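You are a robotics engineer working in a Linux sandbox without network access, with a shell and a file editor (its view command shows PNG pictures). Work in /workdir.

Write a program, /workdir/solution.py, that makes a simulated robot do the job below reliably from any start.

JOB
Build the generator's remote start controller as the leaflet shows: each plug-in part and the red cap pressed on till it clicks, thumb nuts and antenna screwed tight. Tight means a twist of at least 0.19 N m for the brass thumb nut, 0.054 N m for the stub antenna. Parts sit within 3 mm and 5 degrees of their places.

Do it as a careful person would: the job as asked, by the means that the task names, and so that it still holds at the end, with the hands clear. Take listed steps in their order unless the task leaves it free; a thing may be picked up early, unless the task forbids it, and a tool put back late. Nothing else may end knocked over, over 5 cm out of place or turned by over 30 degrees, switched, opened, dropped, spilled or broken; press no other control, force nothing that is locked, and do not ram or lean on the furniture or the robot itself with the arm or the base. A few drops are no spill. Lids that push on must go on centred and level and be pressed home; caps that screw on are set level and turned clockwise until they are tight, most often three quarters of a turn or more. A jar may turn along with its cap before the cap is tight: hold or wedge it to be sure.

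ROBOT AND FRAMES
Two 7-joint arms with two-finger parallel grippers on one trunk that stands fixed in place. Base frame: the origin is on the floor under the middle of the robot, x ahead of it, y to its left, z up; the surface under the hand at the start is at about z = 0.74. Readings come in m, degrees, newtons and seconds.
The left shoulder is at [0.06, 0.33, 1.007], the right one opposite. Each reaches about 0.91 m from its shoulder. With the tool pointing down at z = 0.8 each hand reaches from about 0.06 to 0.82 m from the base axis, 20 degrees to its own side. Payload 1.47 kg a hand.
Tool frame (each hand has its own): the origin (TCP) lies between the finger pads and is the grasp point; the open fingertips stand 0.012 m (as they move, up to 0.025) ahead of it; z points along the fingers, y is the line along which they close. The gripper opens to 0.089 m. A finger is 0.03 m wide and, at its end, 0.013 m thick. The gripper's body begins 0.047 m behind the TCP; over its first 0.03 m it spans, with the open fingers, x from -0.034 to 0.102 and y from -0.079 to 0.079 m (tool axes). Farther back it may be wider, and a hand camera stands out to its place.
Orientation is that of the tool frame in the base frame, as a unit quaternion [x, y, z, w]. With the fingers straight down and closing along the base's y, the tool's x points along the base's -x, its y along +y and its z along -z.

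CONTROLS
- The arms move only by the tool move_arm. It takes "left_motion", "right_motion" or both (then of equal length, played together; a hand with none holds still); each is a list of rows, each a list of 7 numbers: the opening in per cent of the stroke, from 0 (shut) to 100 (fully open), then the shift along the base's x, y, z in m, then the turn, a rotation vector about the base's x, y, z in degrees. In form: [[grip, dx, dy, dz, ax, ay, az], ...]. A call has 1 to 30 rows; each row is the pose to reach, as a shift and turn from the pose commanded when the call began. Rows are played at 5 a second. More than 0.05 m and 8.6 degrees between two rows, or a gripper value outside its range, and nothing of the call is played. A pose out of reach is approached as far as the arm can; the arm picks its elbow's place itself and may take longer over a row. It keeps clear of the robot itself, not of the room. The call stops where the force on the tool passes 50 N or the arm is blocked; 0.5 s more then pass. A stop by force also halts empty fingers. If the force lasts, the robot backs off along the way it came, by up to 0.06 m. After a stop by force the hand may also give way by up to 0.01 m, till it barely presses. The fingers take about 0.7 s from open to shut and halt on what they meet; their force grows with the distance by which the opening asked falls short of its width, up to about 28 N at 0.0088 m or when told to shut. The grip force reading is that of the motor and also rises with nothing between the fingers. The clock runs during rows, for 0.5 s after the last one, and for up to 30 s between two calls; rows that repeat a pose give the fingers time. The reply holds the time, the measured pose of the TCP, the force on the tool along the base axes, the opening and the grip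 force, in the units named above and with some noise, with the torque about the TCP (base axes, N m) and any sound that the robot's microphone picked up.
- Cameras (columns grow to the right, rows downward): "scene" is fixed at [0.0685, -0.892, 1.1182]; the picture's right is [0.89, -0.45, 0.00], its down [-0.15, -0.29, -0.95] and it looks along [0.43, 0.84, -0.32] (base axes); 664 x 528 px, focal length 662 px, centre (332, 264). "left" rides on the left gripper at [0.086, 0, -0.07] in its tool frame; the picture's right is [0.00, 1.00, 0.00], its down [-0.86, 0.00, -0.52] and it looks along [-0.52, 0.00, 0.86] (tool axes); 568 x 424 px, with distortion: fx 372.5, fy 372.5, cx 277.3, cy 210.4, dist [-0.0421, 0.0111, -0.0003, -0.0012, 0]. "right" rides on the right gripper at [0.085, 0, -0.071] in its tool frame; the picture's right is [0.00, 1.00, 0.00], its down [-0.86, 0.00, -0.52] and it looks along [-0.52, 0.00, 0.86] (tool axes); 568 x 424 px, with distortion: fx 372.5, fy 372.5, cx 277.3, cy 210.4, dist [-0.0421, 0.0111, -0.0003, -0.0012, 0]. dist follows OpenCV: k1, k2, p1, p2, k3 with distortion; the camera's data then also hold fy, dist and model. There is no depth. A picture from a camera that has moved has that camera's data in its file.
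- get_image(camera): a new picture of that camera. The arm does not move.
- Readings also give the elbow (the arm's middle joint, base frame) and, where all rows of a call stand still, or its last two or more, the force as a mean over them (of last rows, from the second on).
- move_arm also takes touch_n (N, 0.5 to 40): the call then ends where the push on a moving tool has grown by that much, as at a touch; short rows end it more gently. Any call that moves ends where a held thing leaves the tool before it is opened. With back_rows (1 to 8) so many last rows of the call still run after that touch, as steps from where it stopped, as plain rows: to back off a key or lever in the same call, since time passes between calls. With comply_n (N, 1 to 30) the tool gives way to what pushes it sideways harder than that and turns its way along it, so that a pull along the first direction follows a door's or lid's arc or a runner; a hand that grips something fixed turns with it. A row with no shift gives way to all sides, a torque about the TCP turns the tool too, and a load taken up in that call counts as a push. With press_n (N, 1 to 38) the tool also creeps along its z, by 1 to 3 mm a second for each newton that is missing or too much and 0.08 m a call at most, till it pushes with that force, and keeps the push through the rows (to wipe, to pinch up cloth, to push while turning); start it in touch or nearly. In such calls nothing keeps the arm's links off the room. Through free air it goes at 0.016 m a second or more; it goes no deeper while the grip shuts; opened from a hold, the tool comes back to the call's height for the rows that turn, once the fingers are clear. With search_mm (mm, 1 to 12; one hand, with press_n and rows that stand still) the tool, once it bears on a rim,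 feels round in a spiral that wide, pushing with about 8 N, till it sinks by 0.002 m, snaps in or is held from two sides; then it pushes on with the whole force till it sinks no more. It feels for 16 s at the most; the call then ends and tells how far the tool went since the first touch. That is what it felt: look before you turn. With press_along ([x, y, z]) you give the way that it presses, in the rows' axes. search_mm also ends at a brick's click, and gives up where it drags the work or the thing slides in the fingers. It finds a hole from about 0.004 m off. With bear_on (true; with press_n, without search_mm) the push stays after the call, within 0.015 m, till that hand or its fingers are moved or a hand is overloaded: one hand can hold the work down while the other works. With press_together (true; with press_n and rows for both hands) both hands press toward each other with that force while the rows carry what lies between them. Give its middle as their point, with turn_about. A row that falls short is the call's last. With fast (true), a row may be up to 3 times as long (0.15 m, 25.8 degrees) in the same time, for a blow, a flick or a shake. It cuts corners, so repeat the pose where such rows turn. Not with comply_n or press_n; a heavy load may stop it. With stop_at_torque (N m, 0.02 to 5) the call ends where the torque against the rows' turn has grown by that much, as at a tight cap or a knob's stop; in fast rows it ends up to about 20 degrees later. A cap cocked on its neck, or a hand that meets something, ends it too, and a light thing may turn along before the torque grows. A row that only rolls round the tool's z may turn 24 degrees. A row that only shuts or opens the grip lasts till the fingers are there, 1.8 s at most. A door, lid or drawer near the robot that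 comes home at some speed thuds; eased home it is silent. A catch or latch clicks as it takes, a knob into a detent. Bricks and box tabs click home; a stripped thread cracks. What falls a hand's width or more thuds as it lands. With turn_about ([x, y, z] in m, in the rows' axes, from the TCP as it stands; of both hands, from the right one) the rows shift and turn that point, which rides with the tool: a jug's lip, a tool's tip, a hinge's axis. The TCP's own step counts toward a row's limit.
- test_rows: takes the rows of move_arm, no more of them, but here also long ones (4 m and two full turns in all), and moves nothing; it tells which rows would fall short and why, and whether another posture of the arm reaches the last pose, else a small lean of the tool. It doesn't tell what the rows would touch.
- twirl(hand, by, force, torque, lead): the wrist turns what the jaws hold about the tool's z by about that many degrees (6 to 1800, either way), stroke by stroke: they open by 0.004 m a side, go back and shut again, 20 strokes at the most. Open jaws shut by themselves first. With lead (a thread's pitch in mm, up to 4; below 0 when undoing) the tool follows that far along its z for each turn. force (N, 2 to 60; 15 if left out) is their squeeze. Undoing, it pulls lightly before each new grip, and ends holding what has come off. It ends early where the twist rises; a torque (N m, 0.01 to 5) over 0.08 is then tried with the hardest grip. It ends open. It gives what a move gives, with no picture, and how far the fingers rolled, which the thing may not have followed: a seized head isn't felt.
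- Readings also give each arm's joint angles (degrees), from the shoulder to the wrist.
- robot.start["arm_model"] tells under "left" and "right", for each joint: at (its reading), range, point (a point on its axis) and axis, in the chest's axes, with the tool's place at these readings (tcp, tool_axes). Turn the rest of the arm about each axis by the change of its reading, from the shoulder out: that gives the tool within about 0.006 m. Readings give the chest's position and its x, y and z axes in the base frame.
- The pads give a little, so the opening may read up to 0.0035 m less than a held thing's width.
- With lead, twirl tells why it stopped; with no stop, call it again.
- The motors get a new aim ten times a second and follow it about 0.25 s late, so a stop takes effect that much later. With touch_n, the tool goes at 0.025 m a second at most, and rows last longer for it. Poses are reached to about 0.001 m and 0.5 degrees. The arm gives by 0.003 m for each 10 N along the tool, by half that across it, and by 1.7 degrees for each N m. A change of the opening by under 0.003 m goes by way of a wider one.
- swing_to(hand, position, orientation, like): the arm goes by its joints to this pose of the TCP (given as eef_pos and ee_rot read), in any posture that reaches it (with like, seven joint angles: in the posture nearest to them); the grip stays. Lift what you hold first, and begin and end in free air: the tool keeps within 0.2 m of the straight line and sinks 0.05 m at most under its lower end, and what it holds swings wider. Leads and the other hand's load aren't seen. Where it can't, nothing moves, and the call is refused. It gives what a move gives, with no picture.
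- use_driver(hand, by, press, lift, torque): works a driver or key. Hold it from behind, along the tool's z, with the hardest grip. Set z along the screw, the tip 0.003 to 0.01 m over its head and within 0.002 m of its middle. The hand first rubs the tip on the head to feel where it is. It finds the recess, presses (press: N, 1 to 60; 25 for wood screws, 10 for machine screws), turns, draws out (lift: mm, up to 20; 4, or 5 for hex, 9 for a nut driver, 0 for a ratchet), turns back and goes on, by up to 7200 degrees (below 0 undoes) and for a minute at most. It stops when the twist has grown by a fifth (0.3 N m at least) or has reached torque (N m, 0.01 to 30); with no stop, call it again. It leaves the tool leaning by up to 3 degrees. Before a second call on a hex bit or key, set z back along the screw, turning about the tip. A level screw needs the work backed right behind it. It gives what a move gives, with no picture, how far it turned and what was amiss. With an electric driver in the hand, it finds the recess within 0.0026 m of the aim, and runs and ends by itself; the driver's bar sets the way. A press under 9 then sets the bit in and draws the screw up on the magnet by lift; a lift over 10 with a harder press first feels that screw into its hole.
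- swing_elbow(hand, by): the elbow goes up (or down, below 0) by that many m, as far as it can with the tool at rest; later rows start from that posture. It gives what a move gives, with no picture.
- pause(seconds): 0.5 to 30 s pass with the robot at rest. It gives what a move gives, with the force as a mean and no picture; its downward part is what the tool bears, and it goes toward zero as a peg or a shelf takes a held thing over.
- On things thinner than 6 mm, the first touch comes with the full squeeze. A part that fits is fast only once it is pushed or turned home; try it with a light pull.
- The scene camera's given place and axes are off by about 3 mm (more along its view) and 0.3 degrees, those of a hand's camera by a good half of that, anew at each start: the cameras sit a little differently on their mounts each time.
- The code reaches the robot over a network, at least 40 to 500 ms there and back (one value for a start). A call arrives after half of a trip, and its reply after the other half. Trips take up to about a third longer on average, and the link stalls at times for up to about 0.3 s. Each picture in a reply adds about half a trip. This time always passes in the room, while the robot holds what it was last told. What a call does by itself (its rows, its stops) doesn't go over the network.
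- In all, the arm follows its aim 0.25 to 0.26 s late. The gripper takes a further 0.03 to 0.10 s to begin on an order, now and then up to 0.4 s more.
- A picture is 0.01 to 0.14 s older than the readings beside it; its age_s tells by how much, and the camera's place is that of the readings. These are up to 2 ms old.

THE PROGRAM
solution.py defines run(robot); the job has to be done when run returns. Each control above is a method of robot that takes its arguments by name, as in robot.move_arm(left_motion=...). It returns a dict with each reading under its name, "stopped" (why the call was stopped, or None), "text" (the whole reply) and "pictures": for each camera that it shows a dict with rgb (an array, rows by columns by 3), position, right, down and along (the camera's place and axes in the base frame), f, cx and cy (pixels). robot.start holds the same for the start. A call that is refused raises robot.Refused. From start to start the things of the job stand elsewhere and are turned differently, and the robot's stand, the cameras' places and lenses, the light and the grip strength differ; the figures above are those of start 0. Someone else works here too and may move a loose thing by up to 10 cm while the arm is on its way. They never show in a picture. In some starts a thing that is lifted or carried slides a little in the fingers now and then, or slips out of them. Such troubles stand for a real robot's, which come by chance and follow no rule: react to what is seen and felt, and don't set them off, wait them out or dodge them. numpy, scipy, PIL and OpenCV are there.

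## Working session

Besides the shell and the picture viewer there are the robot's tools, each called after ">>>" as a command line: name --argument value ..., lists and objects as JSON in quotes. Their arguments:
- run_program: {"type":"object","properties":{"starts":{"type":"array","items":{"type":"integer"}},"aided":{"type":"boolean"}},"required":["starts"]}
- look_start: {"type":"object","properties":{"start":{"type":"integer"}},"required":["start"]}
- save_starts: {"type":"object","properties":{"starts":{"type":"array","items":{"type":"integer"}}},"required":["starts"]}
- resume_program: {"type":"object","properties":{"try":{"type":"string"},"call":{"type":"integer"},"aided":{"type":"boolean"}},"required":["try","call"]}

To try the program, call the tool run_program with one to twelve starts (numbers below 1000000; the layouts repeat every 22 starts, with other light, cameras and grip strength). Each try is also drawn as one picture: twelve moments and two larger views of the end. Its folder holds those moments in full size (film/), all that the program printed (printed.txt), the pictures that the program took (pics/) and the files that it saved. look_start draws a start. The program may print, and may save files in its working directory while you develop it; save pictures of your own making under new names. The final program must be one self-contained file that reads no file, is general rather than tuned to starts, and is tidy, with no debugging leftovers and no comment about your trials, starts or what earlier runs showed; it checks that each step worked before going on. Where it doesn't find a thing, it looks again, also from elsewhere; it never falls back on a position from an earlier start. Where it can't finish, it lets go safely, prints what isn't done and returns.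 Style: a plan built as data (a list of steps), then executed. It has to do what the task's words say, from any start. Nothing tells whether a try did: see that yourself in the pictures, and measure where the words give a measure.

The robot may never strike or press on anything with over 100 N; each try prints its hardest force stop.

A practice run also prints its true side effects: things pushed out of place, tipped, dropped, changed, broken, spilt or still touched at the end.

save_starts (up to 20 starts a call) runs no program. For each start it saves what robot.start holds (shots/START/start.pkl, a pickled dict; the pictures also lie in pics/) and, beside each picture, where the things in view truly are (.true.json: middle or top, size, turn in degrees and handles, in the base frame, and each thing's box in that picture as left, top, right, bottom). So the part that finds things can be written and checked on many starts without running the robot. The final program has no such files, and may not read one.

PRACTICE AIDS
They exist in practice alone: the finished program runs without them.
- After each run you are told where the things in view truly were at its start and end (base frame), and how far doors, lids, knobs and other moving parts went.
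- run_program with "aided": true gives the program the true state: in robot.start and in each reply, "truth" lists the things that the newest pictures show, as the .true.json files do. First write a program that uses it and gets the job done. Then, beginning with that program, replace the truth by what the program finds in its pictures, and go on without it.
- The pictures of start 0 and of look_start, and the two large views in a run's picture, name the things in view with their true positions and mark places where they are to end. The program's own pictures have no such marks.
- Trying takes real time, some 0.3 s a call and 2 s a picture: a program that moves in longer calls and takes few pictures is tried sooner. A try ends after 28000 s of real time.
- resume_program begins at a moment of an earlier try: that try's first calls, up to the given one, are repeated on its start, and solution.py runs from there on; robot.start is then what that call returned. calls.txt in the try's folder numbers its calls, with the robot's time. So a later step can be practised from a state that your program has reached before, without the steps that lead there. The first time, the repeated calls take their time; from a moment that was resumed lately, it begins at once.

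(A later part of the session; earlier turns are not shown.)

>>> run_program --starts '[197,217,218,219,220,221,222,223,224]' --aided false

```text
start 197: the program ran to its end; ended at 3883 s after 1419 calls; force stops 0; side effects: none; picture: runs/041_start197/film.png
truly, at the start (base frame, m): circuit board middle [0.432, 0.337, 0.755], turned 97.0 degrees; clear cover middle [0.687, 0.001, 0.785], turned -90.0 degrees; cube relay middle [0.563, -0.472, 0.76], turned 94.0 degrees; cube relay middle [0.644, -0.246, 0.76], turned 172.0 degrees; cube relay middle [0.322, -0.33, 0.751], turned 88.0 degrees; cube relay middle [0.426, -0.49, 0.76], turned 59.0 degrees; yellow blade fuse middle [0.35, -0.43, 0.744], turned 21.0 degrees; green blade fuse middle [0.553, -0.149, 0.75], turned 180.0 degrees; red blade fuse middle [0.746, -0.22, 0.744], turned 162.0 degrees; blue blade fuse middle [0.343, -0.266, 0.744], turned 139.0 degrees; green terminal block middle [0.594, -0.01, 0.753], turned -87.0 degrees; orange terminal block middle [0.643, -0.296, 0.753], turned 112.0 degrees; blue wireless module middle [0.357, -0.364, 0.757], turned -39.0 degrees; red timer module middle [0.487, -0.127, 0.762], turned -120.0 degrees; stub antenna middle [0.716, 0.36, 0.8], turned -114.0 degrees; red mushroom cap middle [0.499, 0.006, 0.77], turned 154.0 degrees
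truly, at the end (base frame, m): circuit board middle [0.445, 0.0, 0.783], turned -90.0 degrees; clear cover middle [0.446, -0.001, 0.803], turned -90.0 degrees; cube relay middle [0.491, 0.021, 0.799], turned -90.0 degrees; cube relay middle [0.492, 0.066, 0.797], turned -90.0 degrees; cube relay middle [0.491, -0.066, 0.798], turned 90.0 degrees; cube relay middle [0.491, -0.022, 0.798], turned -90.0 degrees; yellow blade fuse middle [0.446, 0.058, 0.79], turned 90.0 degrees; green blade fuse middle [0.446, 0.033, 0.79], turned 90.0 degrees; red blade fuse middle [0.445, -0.033, 0.791], turned 90.0 degrees; blue blade fuse middle [0.446, -0.058, 0.791], turned 90.0 degrees; green terminal block middle [0.398, 0.066, 0.79], turned -91.0 degrees; orange terminal block middle [0.398, 0.024, 0.79], turned -91.0 degrees; blue wireless module middle [0.397, -0.021, 0.789], turned -90.0 degrees; red timer module middle [0.397, -0.066, 0.788], turned -91.0 degrees; stub antenna middle [0.496, -0.081, 0.874], turned -75.0 degrees; red mushroom cap middle [0.401, 0.074, 0.845], turned -171.0 degrees
brass thumb nut: the brass thumb nut is not where it was
blue wireless module: the blue wireless module is not where it was
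cube relay: there is no clear way
brass thumb nut: the brass thumb nut is not where it was
brass thumb nut: the fingers met something on their way down to the brass thumb nut

start 217: the program ran to its end; ended at 2870 s after 1111 calls; force stops 0; side effects: none; picture: runs/041_start217/film.png
truly, at the start (base frame, m): circuit board middle [0.511, 0.363, 0.755], turned -77.0 degrees; clear cover middle [0.773, -0.003, 0.785], turned -90.0 degrees; cube relay middle [0.53, -0.192, 0.758], turned -180.0 degrees; cube relay middle [0.773, -0.201, 0.76], turned -157.0 degrees; cube relay middle [0.703, -0.288, 0.76], turned -102.0 degrees; cube relay middle [0.683, -0.479, 0.76], turned -28.0 degrees; yellow blade fuse middle [0.715, -0.187, 0.744], turned -51.0 degrees; green blade fuse middle [0.418, -0.13, 0.744], turned -81.0 degrees; red blade fuse middle [0.436, -0.209, 0.744], turned 158.0 degrees; blue blade fuse middle [0.407, 0.034, 0.744], turned -10.0 degrees; green terminal block middle [0.567, -0.47, 0.747], turned -26.0 degrees; orange terminal block middle [0.562, -0.502, 0.753], turned -177.0 degrees; blue wireless module middle [0.474, -0.154, 0.762], turned -28.0 degrees; red timer module middle [0.427, -0.454, 0.75], turned -57.0 degrees; stub antenna middle [0.715, 0.391, 0.8], turned -81.0 degrees; red mushroom cap middle [0.816, 0.405, 0.752], turned 24.0 degrees
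truly, at the end (base frame, m): circuit board middle [0.546, -0.001, 0.783], turned -90.0 degrees; clear cover middle [0.546, 0.001, 0.803], turned -90.0 degrees; cube relay middle [0.592, -0.066, 0.797], turned -90.0 degrees; cube relay middle [0.592, 0.065, 0.798], turned -90.0 degrees; cube relay middle [0.592, 0.022, 0.798], turned 90.0 degrees; cube relay middle [0.591, -0.023, 0.798], turned -90.0 degrees; yellow blade fuse middle [0.546, 0.057, 0.79], turned -90.0 degrees; green blade fuse middle [0.546, 0.032, 0.79], turned 90.0 degrees; red blade fuse middle [0.546, -0.034, 0.79], turned 90.0 degrees; blue blade fuse middle [0.546, -0.059, 0.79], turned 90.0 degrees; green terminal block middle [0.498, 0.065, 0.79], turned -90.0 degrees; orange terminal block middle [0.498, 0.023, 0.79], turned -89.0 degrees; blue wireless module middle [0.498, -0.022, 0.789], turned -91.0 degrees; red timer module middle [0.498, -0.066, 0.788], turned -90.0 degrees; stub antenna middle [0.596, -0.078, 0.874], turned -17.0 degrees; red mushroom cap middle [0.5, 0.076, 0.845], turned 160.0 degrees
brass thumb nut: the brass thumb nut is not where it was
red mushroom cap: the red mushroom cap is not where it was

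start 218: the program ran to its end; ended at 2815 s after 1114 calls; force stops 1, the hardest at 50 N; side effects: none; picture: runs/041_start218/film.png
truly, at the start (base frame, m): circuit board middle [0.512, 0.356, 0.755], turned -81.0 degrees; clear cover middle [0.772, 0.004, 0.785], turned -91.0 degrees; cube relay middle [0.697, -0.198, 0.76], turned -157.0 degrees; cube relay middle [0.772, -0.247, 0.76], turned 25.0 degrees; cube relay middle [0.751, -0.351, 0.76], turned 147.0 degrees; cube relay middle [0.692, -0.432, 0.76], turned -13.0 degrees; yellow blade fuse middle [0.71, -0.276, 0.744], turned -130.0 degrees; green blade fuse middle [0.468, -0.194, 0.744], turned 175.0 degrees; red blade fuse middle [0.552, -0.494, 0.744], turned -77.0 degrees; blue blade fuse middle [0.628, -0.196, 0.744], turned 104.0 degrees; green terminal block middle [0.578, -0.143, 0.765], turned -113.0 degrees; orange terminal block middle [0.562, -0.199, 0.753], turned -75.0 degrees; blue wireless module middle [0.483, -0.13, 0.762], turned 158.0 degrees; red timer module middle [0.695, -0.381, 0.75], turned 81.0 degrees; stub antenna middle [0.707, 0.383, 0.8], turned -86.0 degrees; red mushroom cap middle [0.789, 0.256, 0.752], turned -110.0 degrees
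truly, at the end (base frame, m): circuit board middle [0.545, -0.001, 0.783], turned -90.0 degrees; clear cover middle [0.546, 0.0, 0.803], turned -90.0 degrees; cube relay middle [0.591, 0.065, 0.798], turned 90.0 degrees; cube relay middle [0.591, 0.022, 0.798], turned 90.0 degrees; cube relay middle [0.591, -0.022, 0.798], turned 90.0 degrees; cube relay middle [0.591, -0.067, 0.798], turned -90.0 degrees; yellow blade fuse middle [0.545, 0.057, 0.79], turned -90.0 degrees; green blade fuse middle [0.546, 0.032, 0.792], turned 90.0 degrees; red blade fuse middle [0.546, -0.034, 0.79], turned 90.0 degrees; blue blade fuse middle [0.546, -0.059, 0.79], turned 90.0 degrees; green terminal block middle [0.497, 0.065, 0.79], turned -90.0 degrees; orange terminal block middle [0.497, 0.023, 0.79], turned -90.0 degrees; blue wireless module middle [0.497, -0.022, 0.788], turned -90.0 degrees; red timer module middle [0.498, -0.067, 0.789], turned -89.0 degrees; stub antenna middle [0.595, -0.08, 0.874], turned 39.0 degrees; red mushroom cap middle [0.501, 0.075, 0.845], turned -110.0 degrees

start 219: the program ran to its end; ended at 2751 s after 981 calls; force stops 0; side effects: none; picture: runs/041_start219/film.png
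truly, at the start (base frame, m): circuit board middle [0.432, 0.337, 0.755], turned 97.0 degrees; clear cover middle [0.687, 0.001, 0.785], turned -90.0 degrees; cube relay middle [0.563, -0.472, 0.76], turned 94.0 degrees; cube relay middle [0.644, -0.246, 0.76], turned 172.0 degrees; cube relay middle [0.322, -0.33, 0.751], turned 88.0 degrees; cube relay middle [0.426, -0.49, 0.76], turned 59.0 degrees; yellow blade fuse middle [0.35, -0.43, 0.744], turned 21.0 degrees; green blade fuse middle [0.553, -0.149, 0.75], turned 180.0 degrees; red blade fuse middle [0.746, -0.22, 0.744], turned 162.0 degrees; blue blade fuse middle [0.343, -0.266, 0.744], turned 139.0 degrees; green terminal block middle [0.594, -0.01, 0.753], turned -87.0 degrees; orange terminal block middle [0.643, -0.296, 0.753], turned 112.0 degrees; blue wireless module middle [0.357, -0.364, 0.757], turned -39.0 degrees; red timer module middle [0.487, -0.127, 0.762], turned -120.0 degrees; stub antenna middle [0.716, 0.36, 0.8], turned -114.0 degrees; red mushroom cap middle [0.499, 0.006, 0.77], turned 154.0 degrees
truly, at the end (base frame, m): circuit board middle [0.445, 0.0, 0.783], turned -90.0 degrees; clear cover middle [0.687, 0.001, 0.785], turned -90.0 degrees; cube relay middle [0.491, 0.021, 0.798], turned -90.0 degrees; cube relay middle [0.491, 0.066, 0.798], turned 90.0 degrees; cube relay middle [0.322, -0.33, 0.751], turned 88.0 degrees; cube relay middle [0.49, -0.023, 0.798], turned -90.0 degrees; red blade fuse middle [0.445, -0.033, 0.79], turned 90.0 degrees; blue blade fuse middle [0.445, -0.058, 0.79], turned 90.0 degrees; green terminal block middle [0.398, 0.066, 0.79], turned -91.0 degrees; orange terminal block middle [0.397, 0.024, 0.79], turned -90.0 degrees;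 blue wireless module middle [0.397, -0.021, 0.788], turned -89.0 degrees; red timer module middle [0.397, -0.066, 0.788], turned -90.0 degrees; stub antenna middle [0.716, 0.36, 0.8], turned -114.0 degrees; brass thumb nut middle [0.445, -0.087, 0.778], turned -72.0 degrees; brass thumb nut middle [0.445, 0.087, 0.778], turned -104.0 degrees; relay holder middle [0.488, -0.326, 0.75], turned -90.0 degrees
blue wireless module: the fingers did not close on the blue wireless module as they should
cube relay: there is no clear way
cube relay: there is no clear way
cube relay: there is no clear way
cube relay: there is no clear way
cube relay: there is no clear way
cube relay: there is no clear way
cube relay: there is no clear way
cube relay: there is no clear way
cube relay: there is no clear way
cube relay: there is no clear way
Stopped: there is no clear way. Not done: cube relay, clear cover, brass thumb nut, brass thumb nut, red mushroom cap, stub antenna

start 220: the program ran to its end; ended at 2485 s after 1017 calls; force stops 0; side effects: none; picture: runs/041_start220/film.png
truly, at the start (base frame, m): circuit board middle [0.454, 0.464, 0.755], turned -179.0 degrees; clear cover middle [0.725, 0.062, 0.785], turned -87.0 degrees; cube relay middle [0.647, -0.394, 0.76], turned -2.0 degrees; cube relay middle [0.721, -0.15, 0.76], turned -165.0 degrees; cube relay middle [0.615, 0.061, 0.754], turned 87.0 degrees; cube relay middle [0.502, -0.438, 0.76], turned 30.0 degrees; yellow blade fuse middle [0.377, -0.125, 0.744], turned -155.0 degrees; green blade fuse middle [0.672, -0.228, 0.744], turned 120.0 degrees; red blade fuse middle [0.383, -0.293, 0.744], turned -179.0 degrees; blue blade fuse middle [0.468, -0.409, 0.744], turned -158.0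 degrees; green terminal block middle [0.715, -0.227, 0.753], turned 114.0 degrees; orange terminal block middle [0.709, -0.306, 0.753], turned -39.0 degrees; blue wireless module middle [0.404, -0.443, 0.75], turned -158.0 degrees; red timer module middle [0.659, -0.346, 0.75], turned -101.0 degrees; stub antenna middle [0.669, 0.423, 0.8], turned -88.0 degrees; red mushroom cap middle [0.736, 0.469, 0.752], turned 96.0 degrees
truly, at the end (base frame, m): circuit board middle [0.495, 0.051, 0.783], turned -91.0 degrees; clear cover middle [0.656, 0.066, 0.794], turned -89.0 degrees; cube relay middle [0.541, 0.072, 0.798], turned -90.0 degrees; cube relay middle [0.542, 0.117, 0.797], turned -90.0 degrees; cube relay middle [0.541, -0.015, 0.798], turned -91.0 degrees; cube relay middle [0.541, 0.029, 0.798], turned 89.0 degrees; yellow blade fuse middle [0.495, 0.109, 0.791], turned -91.0 degrees; green blade fuse middle [0.496, 0.084, 0.79], turned 89.0 degrees; red blade fuse middle [0.495, 0.018, 0.79], turned 89.0 degrees; blue blade fuse middle [0.495, -0.007, 0.79], turned 89.0 degrees; green terminal block middle [0.448, 0.117, 0.79], turned -90.0 degrees; orange terminal block middle [0.447, 0.075, 0.79], turned -90.0 degrees; blue wireless module middle [0.447, 0.03, 0.788], turned -91.0 degrees; red timer module middle [0.446, -0.014, 0.788], turned -91.0 degrees; stub antenna middle [0.669, 0.423, 0.8], turned -88.0 degrees; red mushroom cap middle [0.736, 0.469, 0.752], turned 96.0 degrees
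circuit board: the brass thumb nut is not where it was
brass thumb nut: the brass thumb nut is not where it was
brass thumb nut: the brass thumb nut is not where it was
yellow blade fuse: there is no clear way
yellow blade fuse: there is no clear way
yellow blade fuse: there is no clear way
yellow blade fuse: there is no clear way
yellow blade fuse: there is no clear way
clear cover: the clear cover is not where it was
clear cover: the fingers met something on their way down to the clear cover
clear cover: the clear cover is not where it was
clear cover: the fingers met something on their way down to the clear cover
clear cover: the fingers met something on their way down to the clear cover
clear cover: the fingers met something on their way down to the clear cover
clear cover: the fingers met something on their way down to the clear cover
clear cover: the fingers met something on their way down to the clear cover
clear cover: the fingers met something on their way down to the clear cover
clear cover: the fingers met something on their way down to the clear cover
Stopped: the fingers met something on their way down to the clear cover. Not done: clear cover, brass thumb nut, brass thumb nut, red mushroom cap, stub antenna

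start 221: the program ran to its end; ended at 2568 s after 1044 calls; force stops 0; side effects: none; picture: runs/041_start221/film.png
truly, at the start (base frame, m): circuit board middle [0.458, 0.362, 0.755], turned -82.0 degrees; clear cover middle [0.719, 0.037, 0.785], turned -91.0 degrees; cube relay middle [0.733, -0.246, 0.76], turned -13.0 degrees; cube relay middle [0.649, -0.357, 0.76], turned 178.0 degrees; cube relay middle [0.412, -0.141, 0.76], turned 11.0 degrees; cube relay middle [0.453, -0.424, 0.76], turned -82.0 degrees; yellow blade fuse middle [0.681, -0.283, 0.744], turned 121.0 degrees; green blade fuse middle [0.379, -0.234, 0.752], turned -169.0 degrees; red blade fuse middle [0.557, -0.47, 0.744], turned -69.0 degrees; blue blade fuse middle [0.53, -0.148, 0.744], turned -90.0 degrees; green terminal block middle [0.379, -0.375, 0.753], turned -165.0 degrees; orange terminal block middle [0.511, -0.448, 0.753], turned -87.0 degrees; blue wireless module middle [0.671, -0.215, 0.75], turned 136.0 degrees; red timer module middle [0.358, -0.252, 0.75], turned 99.0 degrees; stub antenna middle [0.675, 0.398, 0.8], turned -96.0 degrees; red mushroom cap middle [0.753, 0.433, 0.752], turned -77.0 degrees
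truly, at the end (base frame, m): circuit board middle [0.495, 0.05, 0.783], turned -90.0 degrees; clear cover middle [0.495, 0.05, 0.803], turned -90.0 degrees; cube relay middle [0.541, 0.073, 0.798], turned 90.0 degrees; cube relay middle [0.541, 0.028, 0.797], turned 90.0 degrees; cube relay middle [0.541, 0.116, 0.798], turned 90.0 degrees; cube relay middle [0.541, -0.016, 0.798], turned 90.0 degrees; red blade fuse middle [0.495, 0.017, 0.79], turned 90.0 degrees; blue blade fuse middle [0.495, -0.008, 0.79], turned -90.0 degrees; blue wireless module middle [0.447, 0.03, 0.789], turned -91.0 degrees; red timer module middle [0.447, -0.015, 0.788], turned -90.0 degrees; stub antenna middle [0.545, -0.029, 0.874], turned -123.0 degrees; red mushroom cap middle [0.449, 0.125, 0.845], turned 128.0 degrees; brass thumb nut middle [0.495, -0.097, 0.769], turned -162.0 degrees; brass thumb nut middle [0.495, -0.037, 0.778], turned -70.0 degrees; relay holder middle [0.51, -0.275, 0.75], turned -90.0 degrees
red blade fuse: the red blade fuse did not go into its socket
brass thumb nut: the brass thumb nut is not where it was

start 222: the program ran to its end; ended at 2996 s after 1133 calls; force stops 0; side effects: none; picture: runs/041_start222/film.png
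truly, at the start (base frame, m): circuit board middle [0.443, 0.265, 0.755], turned -92.0 degrees; clear cover middle [0.72, -0.045, 0.785], turned -92.0 degrees; cube relay middle [0.672, -0.392, 0.76], turned -94.0 degrees; cube relay middle [0.728, -0.353, 0.76], turned -128.0 degrees; cube relay middle [0.664, -0.48, 0.751], turned -98.0 degrees; cube relay middle [0.517, -0.541, 0.76], turned 149.0 degrees; yellow blade fuse middle [0.517, -0.24, 0.744], turned -14.0 degrees; green blade fuse middle [0.421, -0.514, 0.744], turned -78.0 degrees; red blade fuse middle [0.76, -0.284, 0.744], turned 174.0 degrees; blue blade fuse middle [0.588, -0.57, 0.744], turned 73.0 degrees; green terminal block middle [0.613, -0.11, 0.749], turned -52.0 degrees; orange terminal block middle [0.657, -0.293, 0.753], turned -7.0 degrees; blue wireless module middle [0.667, -0.247, 0.75], turned -147.0 degrees; red timer module middle [0.364, -0.519, 0.75], turned -90.0 degrees; stub antenna middle [0.666, 0.374, 0.8], turned -92.0 degrees; red mushroom cap middle [0.633, 0.305, 0.77], turned -72.0 degrees
truly, at the end (base frame, m): circuit board middle [0.495, -0.05, 0.783], turned -90.0 degrees; clear cover middle [0.496, -0.049, 0.803], turned -90.0 degrees; cube relay middle [0.541, -0.029, 0.798], turned 90.0 degrees; cube relay middle [0.541, 0.015, 0.798], turned 90.0 degrees; cube relay middle [0.541, -0.117, 0.797], turned -90.0 degrees; cube relay middle [0.541, -0.072, 0.798], turned 90.0 degrees; yellow blade fuse middle [0.495, 0.008, 0.791], turned 90.0 degrees; green blade fuse middle [0.495, -0.017, 0.79], turned 90.0 degrees; red blade fuse middle [0.495, -0.083, 0.79], turned 90.0 degrees; blue blade fuse middle [0.495, -0.108, 0.791], turned 90.0 degrees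; green terminal block middle [0.447, 0.016, 0.79], turned -91.0 degrees; blue wireless module middle [0.447, -0.071, 0.788], turned -90.0 degrees; red timer module middle [0.447, -0.116, 0.789], turned -90.0 degrees; stub antenna middle [0.546, -0.129, 0.874], turned -23.0 degrees; red mushroom cap middle [0.451, 0.025, 0.845], turned -82.0 degrees; brass thumb nut middle [0.495, 0.037, 0.778], turned 123.0 degrees
green terminal block: the green terminal block is not where it was
green terminal block: the green terminal block is not where it was
cube relay: the cube relay is not where it was

start 223: the program ran to its end; ended at 3089 s after 1196 calls; force stops 0; side effects: none; picture: runs/041_start223/film.png
truly, at the start (base frame, m): circuit board middle [0.511, 0.363, 0.755], turned -88.0 degrees; clear cover middle [0.777, 0.017, 0.785], turned -92.0 degrees; cube relay middle [0.457, -0.127, 0.772], turned -153.0 degrees; cube relay middle [0.419, -0.451, 0.76], turned 60.0 degrees; cube relay middle [0.55, -0.467, 0.76], turned 74.0 degrees; cube relay middle [0.666, -0.076, 0.751], turned 53.0 degrees; yellow blade fuse middle [0.701, -0.242, 0.744], turned 6.0 degrees; green blade fuse middle [0.651, -0.027, 0.753], turned -180.0 degrees; red blade fuse middle [0.428, -0.368, 0.744], turned -121.0 degrees; blue blade fuse middle [0.798, -0.32, 0.744], turned 150.0 degrees; green terminal block middle [0.595, -0.198, 0.753], turned 113.0 degrees; orange terminal block middle [0.699, -0.152, 0.751], turned -45.0 degrees; blue wireless module middle [0.683, -0.487, 0.75], turned -104.0 degrees; red timer module middle [0.7, -0.377, 0.752], turned 66.0 degrees; stub antenna middle [0.731, 0.386, 0.8], turned -80.0 degrees; red mushroom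 cap middle [0.58, 0.146, 0.764], turned 18.0 degrees
truly, at the end (base frame, m): circuit board middle [0.546, 0.0, 0.783], turned -90.0 degrees; clear cover middle [0.545, -0.001, 0.803], turned -90.0 degrees; cube relay middle [0.591, 0.066, 0.798], turned 90.0 degrees; cube relay middle [0.591, -0.022, 0.798], turned -90.0 degrees; cube relay middle [0.591, 0.022, 0.798], turned -90.0 degrees; cube relay middle [0.591, -0.066, 0.798], turned -90.0 degrees; yellow blade fuse middle [0.546, 0.058, 0.791], turned 90.0 degrees; green blade fuse middle [0.546, 0.033, 0.79], turned 90.0 degrees; red blade fuse middle [0.546, -0.033, 0.791], turned 90.0 degrees; blue blade fuse middle [0.546, -0.058, 0.79], turned 90.0 degrees; green terminal block middle [0.498, 0.066, 0.79], turned -91.0 degrees; orange terminal block middle [0.498, 0.024, 0.79], turned -90.0 degrees; blue wireless module middle [0.498, -0.02, 0.788], turned -90.0 degrees; red timer module middle [0.498, -0.065, 0.788], turned -90.0 degrees; stub antenna middle [0.595, -0.081, 0.874], turned -110.0 degrees; red mushroom cap middle [0.501, 0.074, 0.845], turned -32.0 degrees

start 224: the program ran to its end; ended at 2811 s after 1090 calls; force stops 0; side effects: none; picture: runs/041_start224/film.png
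truly, at the start (base frame, m): circuit board middle [0.475, 0.325, 0.755], turned -90.0 degrees; clear cover middle [0.707, 0.0, 0.785], turned -88.0 degrees; cube relay middle [0.576, -0.49, 0.76], turned 39.0 degrees; cube relay middle [0.705, -0.258, 0.76], turned -153.0 degrees; cube relay middle [0.769, -0.219, 0.76], turned -137.0 degrees; cube relay middle [0.444, -0.487, 0.76], turned -16.0 degrees; yellow blade fuse middle [0.556, -0.546, 0.744], turned 131.0 degrees; green blade fuse middle [0.726, -0.38, 0.744], turned -82.0 degrees; red blade fuse middle [0.553, -0.179, 0.753], turned 85.0 degrees; blue blade fuse middle [0.644, -0.355, 0.744], turned 101.0 degrees; green terminal block middle [0.386, -0.192, 0.753], turned -177.0 degrees; orange terminal block middle [0.417, -0.138, 0.765], turned 39.0 degrees; blue wireless module middle [0.372, -0.374, 0.755], turned -1.0 degrees; red timer module middle [0.727, -0.312, 0.75], turned -160.0 degrees; stub antenna middle [0.674, 0.424, 0.8], turned -82.0 degrees; red mushroom cap middle [0.559, 0.16, 0.764], turned 140.0 degrees
truly, at the end (base frame, m): circuit board middle [0.495, 0.0, 0.783], turned -90.0 degrees; clear cover middle [0.494, 0.0, 0.803], turned -90.0 degrees; cube relay middle [0.54, -0.066, 0.798], turned -91.0 degrees; cube relay middle [0.542, 0.065, 0.798], turned 90.0 degrees; cube relay middle [0.541, 0.021, 0.798], turned 90.0 degrees; cube relay middle [0.54, -0.023, 0.798], turned -90.0 degrees; yellow blade fuse middle [0.496, 0.058, 0.79], turned 90.0 degrees; green blade fuse middle [0.496, 0.033, 0.791], turned 90.0 degrees; red blade fuse middle [0.497, -0.022, 0.784], turned -90.0 degrees; blue blade fuse middle [0.495, -0.058, 0.79], turned 90.0 degrees; green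 terminal block middle [0.448, 0.066, 0.79], turned -91.0 degrees; orange terminal block middle [0.447, 0.024, 0.79], turned -90.0 degrees; blue wireless module middle [0.447, -0.02, 0.789], turned -90.0 degrees; red timer module middle [0.447, -0.066, 0.788], turned -91.0 degrees; stub antenna middle [0.544, -0.08, 0.874], turned 124.0 degrees; red mushroom cap middle [0.449, 0.075, 0.845], turned 177.0 degrees
blue wireless module: there is no clear way
blue wireless module: there is no clear way
blue wireless module: there is no clear way
```

```bash
cd /workdir; ls runs | tail -15; wc -l solution.py; cmp solution.py keep/batch4.py && echo same; ls src
```

```text
037_start209
037_start213
037_start215
038_start197
039_start197
040_start197
041_start197
041_start217
041_start218
041_start219
041_start220
041_start221
041_start222
041_start223
041_start224
2623 solution.py
same
a_geom.py
b_shape.py
c_models.py
d_view.py
e_kinds.py
f_terrain.py
g_kin.py
h_arm.py
i_search.py
j_grips.py
k_station.py
l_eyes.py
m_hands.py
n_job.py
```

```bash
cd /workdir; cat src/k_station.py
```

```text
# ---------------------------------------------------------------- getting about

class Station:
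    """The robot's two arms and what it knows of the table."""
    RISES = (0, 0.012, 0.03, 0.06, 0.1, 0.15, 0.21)
    SWING_ROOM = 13 * MM
    LOWEST = 28 * MM  # how far above the bare table a load is carried

    def __init__(self, robot):
        self.arms = self.left, self.right = [Arm(robot, name) for name in ('left', 'right')]
        self.table = 0.74
        self.things, self.given_up, self.mirages = [], [], []
        self.mapped = None, None

    def lying(self, *without):
        """The things that no hand holds."""
        return [thing for thing in self.things if thing not in without and all(thing is not arm.load for arm in self.arms)]

    def terrain(self, *without):
        things = self.lying(*without)
        state = [self.table] + [(thing.name, thing.T.tobytes()) for thing in things]
        if state != self.mapped[0]:
            self.mapped = state, Terrain(self.table, things)
        return self.mapped[1]

    def ladder(self, arm, T, joints):
        """The poses straight above one that the arm reaches: each with its rise and posture."""
        poses = np.array([shift(z=rise) @ T for rise in self.RISES])
        postures, reached = arm.kinematics.inverse(poses, joints, rounds=15)
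        return [rung for rung, ok in zip(zip(self.RISES, poses, postures), reached) if ok] or [(0, T, joints)]

    def route(self, arm, target, joints):
        """The lowest two poses, over the tool and over the target, between which the arm swings clear."""
        pairs, narrow = itertools.product(self.ladder(arm, arm.tool, arm.joints), self.ladder(arm, target, joints)), None
        for start, end in sorted(pairs, key=lambda pair: pair[0][0] + pair[1][0]):
            count = 4 + int(np.abs(end[2] - start[2]).max() / 3)
            room = arm.room(self.terrain(), np.linspace(start[2], end[2], count)).min()
            if room >= self.SWING_ROOM:
                return start, end
            if room >= self.SWING_ROOM / 2:
                narrow = start, end
        return narrow

    def approach(self, arm, target, last):
        """Brings the tool to a pose in a posture from which it can go on to the `last` pose."""
        joints = arm.kinematics.inverse(last[None])[0]
        self.travel(arm, target, arm.kinematics.inverse(target[None], joints, rounds=15)[0][0])

    def travel(self, arm, target, joints):
        """Brings the tool to a pose in free air, over whatever is in the way."""
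        self.park(self.right if arm is self.left else self.left)
        if self.go(arm, target, joints):
            return
        if not arm.load:
            self.park(arm)
        if arm.load or not self.go(arm, target, joints):
            raise Trouble('there is no clear way')

    def go(self, arm, target, joints):
        """Gets to a pose by gliding (first, with a load) or by swinging; tells whether it got there."""
        arm.stopped = None
        for way in (self.glide, self.swing) if arm.load else (self.swing, self.glide):
            if way(arm, target, joints):
                if arm.stopped:
                    raise Trouble(f'the {arm.name} arm was stopped on its way')
                if distance(arm.tool, target) < 5 * MM and angle_between(arm.tool, target) < 4:
                    return True
        return False

    def swing(self, arm, target, joints):
        """Rises, swings by the joints and comes down; tells whether there was a clear way."""
        route = self.route(arm, target, joints)
        if not route:
            return False
        (rise, above, _), (drop, over, posture) = route
        if rise:
            arm.move(above)
        try:
            for halt in self.halts(arm, over, posture):
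                arm.swing(*halt)
                if arm.stopped:
                    break
        except Refusal:
            arm.follow(arm.kinematics.forward(self.between(arm, posture))[0][1:])
        if drop and not arm.stopped:
            arm.move(target)
        return True

    def halts(self, arm, target, joints):
        """Poses and postures that part a swing into legs which bend too little for the robot to seek another way."""
        postures = np.linspace(arm.joints, joints, 49)
        tools = arm.kinematics.forward(postures)[0]
        for length in (48, 24, 16, 12):
            legs = np.array([tools[k:k + length + 1, :3, 3] for k in range(0, 48, length)])
            bends = np.linalg.norm(legs - np.linspace(legs[:, 0], legs[:, -1], length + 1, axis=1), axis=2)
            sags = legs[:, [0, -1], 2].min(1) - legs[..., 2].min(1)
            if bends.max() < 0.15 and sags.max() < 0.03:
                break
        return [*zip(tools[length:-1:length], postures[length:-1:length]), (target, joints)]

    def between(self, arm, joints):
        """The postures on the way of a swing, close enough together to be played as rows."""
        tools = arm.kinematics.forward(np.linspace(arm.joints, joints, 11))[0]
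        rows = 10 * np.maximum(angle_between(tools[1:], tools[:-1]) / 6.5, distance(tools[1:], tools[:-1]) / 0.025).max()
        return np.linspace(arm.joints, joints, 3 + int(rows))

    def glide(self, arm, target, joints):
        """Goes straight across, no higher than need be; tells whether there was such a way."""
        terrain, postures = self.terrain(), self.between(arm, joints)
        tools = arm.kinematics.forward(postures)[0]
        tools[:, :3, 3] = np.linspace(arm.tool[:3, 3], target[:3, 3], len(tools))
        tools[[0, -1]] = arm.tool, target
        points = apply(tools, arm.outline())
        lifts = (np.maximum(terrain.height(points, 14) + self.SWING_ROOM, self.table + self.LOWEST) - points[..., 2]).max(1)
        lifts[[0, -1]] = np.maximum(lifts[[0, -1]], 0)
        heights, rows = ndimage.maximum_filter(tools[:, 2, 3] + lifts, 3), np.arange(len(tools))
        tools[:, 2, 3] = (heights - 0.012 * np.abs(rows[:, None] - rows)).max(1)
        postures, reached = arm.kinematics.inverse(tools, postures, rounds=20)
        if not reached.all() or terrain.room(arm.spine(postures)).min() < self.SWING_ROOM:
            return False
        if distance(arm.tool, tools[0]) > 4 * MM:
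            arm.move(tools[0])
        if not arm.stopped:
            arm.follow(tools[1:])
        if not arm.stopped and distance(arm.tool, target) > 2 * MM:
            arm.move(target)
        return True

    def park(self, arm):
        """Takes an arm up and to its own side."""
        rest = pose(rot(Z, -20 * arm.side) @ rot(Y, 180), (0.31, 0.55 * arm.side, self.table + 0.3))
        if distance(arm.tool, rest) > 0.02 and not self.go(arm, rest, arm.kinematics.inverse(rest[None])[0][0]):
            raise Trouble(f'the {arm.name} arm cannot be taken out of the way')

    def look_from(self, arm, poses):
        """A picture from the first of the tool's poses that is clear and within reach."""
        poses = np.array(poses)
        postures, reached = arm.kinematics.inverse(poses)
        for k in np.flatnonzero(reached & (arm.room(self.terrain(), postures) >= self.SWING_ROOM))[:3]:
            with contextlib.suppress(Trouble):
                self.travel(arm, poses[k], postures[k])
                arm.play(np.zeros((1, 6)))
                return arm.picture()
        return None

    def look_at(self, arm, point, reach, elevation, azimuth):
        """A picture of a point, from as near the given direction as can be."""
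        changes = itertools.product((0, -10, 10, -20, 20), (0, -15, 15, -30, 30, -50, 50), (0, 0.04, 0.08))
        changes = sorted(changes, key=lambda c: abs(c[0]) + abs(c[1]) / 2 + 300 * c[2])
        return self.look_from(arm, [arm.looking(point, reach + far, min(elevation + up, 85), azimuth + aside) for up, aside, far in changes])
```

```bash
cd /workdir; cat src/m_hands.py
```

```text
# ---------------------------------------------------------------- taking things and putting them down

class Hands(Eyes):
    """Picks things up and puts them down."""
    HOVER = 45 * MM

    def free_spots(self, thing):
        """For each arm, level places with room around them, each with its worth; the last ones are for both arms."""
        terrain, cover = self.terrain(thing), self.the(COVER)
        points = GRID[::5, ::5].reshape(-1, 3) + self.table * Z
        points = [points[self.on_table(points, 0.075)]]
        if self.the(TRAY):
            points.append(apply(self.the(TRAY).T, MM * np.array([(x, y, TRAY_TOP) for x in (-70, 0, 70) for y in (-39, 39)])))
        if cover and cover.fitted:
            points.append(apply(cover.T, MM * np.array([(x, y, COVER_TOP) for x in (-10, 10) for y in (-50, 50)])))
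        points, ring = np.vstack(points), np.array([heading(a) for a in range(0, 360, 30)])
        rises = [terrain.height(points[:, None] + radius * ring, 22).max(1) - points[:, 2] for radius in (0.012, 0.035, 0.06, 0.085)]
        room = -0.3 * sum(rise > 3 * MM for rise in rises) - 0.5 * (rises[1] > 0.5 * MM)
        room -= np.abs(points[:, 2] - self.table - TRAY_TOP * MM) < MM
        room[rises[0] > 0.5 * MM] = -np.inf
        room -= sum(np.linalg.norm(points - stay, axis=1) < 0.05 for stay in thing.stays[:-1])

        def best(merits, worths, count):
            found = []
            while len(found) < count and np.isfinite(merits.max()):
                found.append((points[merits.argmax()], worths[merits.argmax()]))
                merits = np.where(np.linalg.norm(points - found[-1][0], axis=1) < 0.07, -np.inf, merits)
            return found

        outs = {arm: points[:, :2] - arm.kinematics.shoulder[:2] for arm in self.arms}
        reaches = {arm: np.linalg.norm(out, axis=1) for arm, out in outs.items()}
        shared, spots = best(0.04 * room - np.maximum(*reaches.values()), room - 0.3, 2), {}
        for arm, out in outs.items():
            worths = room - 5 * np.maximum(np.abs(reaches[arm] - 0.45) - 0.05, 0) - 0.5 * np.abs(np.arctan2(out[:, 1], out[:, 0]))
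            spots[arm] = best(worths, worths, 3) + shared
        return spots

    def plan_staging(self, thing, goals, most_lean):
        """The safest grip for laying a part on a free spot, or None."""
        plan = functools.partial(staging_grip, self.arms, self.terrain(thing), thing, self.free_spots(thing), goals, most_lean)
        grip = plan()
        for gap in (4, 9) if tilt_of(thing.T) > 135 else ():
            if safety(grip) < 1.75:
                grip = max(grip, plan(gap=gap * MM), key=safety)
        if not grip or not thing.laid_out and safety(grip) < SAFE:
            grip = max(grip, plan(rough=True), key=safety)
        return grip

    def plan_sliding(self, thing):
        """A pinch for sliding a part out of a tight place on the table, or None."""
        flat = apply(thing.T, thing.shape.corners)[:, 2].min() < self.table + 1.5 * MM
        if flat and not thing.laid_out and thing.slides < 3:
            return sliding_grip(self.arms, self.terrain(thing), thing, self.on_table)
        return None

    def lies_on(self, other, thing):
        points = apply(thing.T, thing.shape.outside[::2])
        return other.centre[2] > thing.centre[2] + 3 * MM and np.mean(Terrain(0.0, [other]).height(points) > points[:, 2]) > 0.08

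    def set_aside(self, thing, goals=(), most_lean=0, depth=2):
        """Lays a part that has been measured on a free spot, or else the part that is in its way."""
        covered = [other for other in self.neighbours(thing, 3 * MM) if self.lies_on(other, thing)]
        grip = None if covered and depth else self.plan_staging(thing, goals, most_lean)
        pinch = None if covered or safety(grip) >= SAFE else self.plan_sliding(thing)
        in_the_way = covered or self.neighbours(thing, 0.025)
        if pinch:
            self.slide(thing, pinch)
        elif grip:
            self.take(thing, grip)
            self.put_down(grip.arm, grip.goal)
            thing.stays.append(thing.centre)
        elif in_the_way and depth:
            self.inspect(in_the_way[0])
            self.set_aside(in_the_way[0], depth=depth - 1)
        else:
            raise Trouble(f'the {thing.name} cannot be gripped where it lies')

    def close_on(self, thing, grip):
        """Closes the fingers on a thing."""
        arm, tool = grip.arm, grip.start @ grip.pose
        out = unit(Z - tool[2, 1] * tool[:3, 1])
        rise = apply(thing.T, thing.shape.corners)[:, 2].max() - apply(tool, finger_sweep(round(grip.width / MM), 2))[:, 2].min()
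        near = shift(*min(rise + 4 * MM, 20 * MM) * out) @ tool
        arm.tried += [tool, grip.goal @ grip.pose]
        if abs(arm.opening - grip.width - 2 * grip.slack) > MM:
            arm.set_opening(grip.width + 2 * grip.slack)
        self.approach(arm, shift(z=max(0.025, rise - 0.012)) @ near, tool)
        if not self.still_there(thing, arm.picture()):
            raise Lost(thing)
        arm.settle(near, touch_n=6 if rise > 0.03 else None)
        if not arm.feel_to(tool):
            thing.bumps += 1
            raise Trouble(f'the fingers met something on their way down to the {thing.name}')
        arm.set_opening(0)
        arm.grasp = arm.gap

    def slide(self, thing, grip):
        """Pinches a part and slides it along the table."""
        arm = grip.arm
        self.close_on(thing, grip)
        thing.slides += 1
        arm.move(grip.goal @ grip.pose, speed=0.025, touch_n=12)
        thing.T = shift(z=-MM) @ arm.tool @ inv(grip.pose)
        arm.set_opening(max(arm.gap, grip.width) + 4 * MM)
        self.withdraw(arm)

    def take(self, thing, grip):
        """Grips a thing and lifts it."""
        arm, tool = grip.arm, grip.start @ grip.pose
        self.close_on(thing, grip)
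        if not -6 * MM < arm.grasp - grip.width < 3 * MM or arm.grasp < 3 * MM:
            arm.set_opening(grip.width + 2 * grip.slack)
            raise Lost(thing) if arm.grasp < 3 * MM else Trouble(f'the fingers did not close on the {thing.name} as they should')
        arm.load, arm.hold, arm.source = thing, inv(grip.pose), grip.start
        arm.hold[:3, 3] += (inv(arm.tool) @ tool)[:3, 3] * (1, 0, 1)
        arm.move_by((self.LOWEST + 2 * MM) * Z, touch_n=15)
        self.check_load(arm)
        if arm.stopped:
            self.release(arm, grip.slack)
            raise Trouble(f'the {thing.name} did not come free')

    def check_load(self, arm):
        """Makes sure that the fingers still hold their load."""
        thing = arm.load
        thing.T = arm.tool @ arm.hold
        if arm.gap < 3 * MM:
            arm.load = None
            raise Lost(thing)

    def bring(self, arm, goal, above):
        """Carries the load to some height above a pose."""
        try:
            self.approach(arm, shift(z=above) @ goal @ inv(arm.hold), goal @ inv(arm.hold))
        finally:
            self.check_load(arm)

    def put_down(self, arm, goal):
        """Lowers the load till it bears, and lets go."""
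        self.bring(arm, goal, 0.035)
        self.measure_hold(arm)
        arm.move(shift(z=-0.005) @ goal @ inv(arm.hold), speed=0.012, touch_n=2)
        self.check_load(arm)
        self.release(arm, 3 * MM)

    def shed(self, arm):
        """Sets a part that has slipped out of its hold on a free spot, with the fingers wide open."""
        spot = self.free_spots(arm.load)[arm][0][0]
        tool = pose(tool_axes(Y, 0), spot + (fingertip(arm.gap) + 2 * MM) * Z)
        self.approach(arm, shift(z=0.06) @ tool, tool)
        arm.move(tool, speed=0.012, touch_n=2)
        self.release(arm, 15 * MM)

    def release(self, arm, slack):
        """Lets go of the load and lifts the fingers off it."""
        thing = arm.load
        thing.T, arm.load = arm.tool @ arm.hold, None
        arm.set_opening(min(arm.gap + 2 * slack, STROKE))
        self.withdraw(arm)

    def withdraw(self, arm):
        arm.move_by(self.HOVER * Z, speed=0.1)

    def measure_hold(self, arm):
        """Looks where the load sits between the fingers."""
        view, thing = arm.picture(), arm.load
        self.check_load(arm)
        upward = thing.T[:3, :3] @ arm.source[2, :3]
        evidence = Evidence(view, self.lying(), in_hand=True)
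        fit = locate_held(thing.shape, thing.T, evidence, arm.tool[:3, 1], upward)
        if not thing.kind.large and (abs(arm.gap - arm.grasp) > 4 * MM or fit.odds < -1.2 and fit.support < 0.1):
            self.shed(arm)
            raise Lost(thing)
        if thing.kind is COVER:  # its clear walls tell no more than how far it has slid down
            thing.T = shift(z=fit.T[2, 3] - thing.T[2, 3]) @ thing.T
        else:
            thing.T = fit.T if thing.kind.large else temper(thing.shape, thing.T, fit, evidence)
        arm.hold = inv(arm.tool) @ thing.T
```

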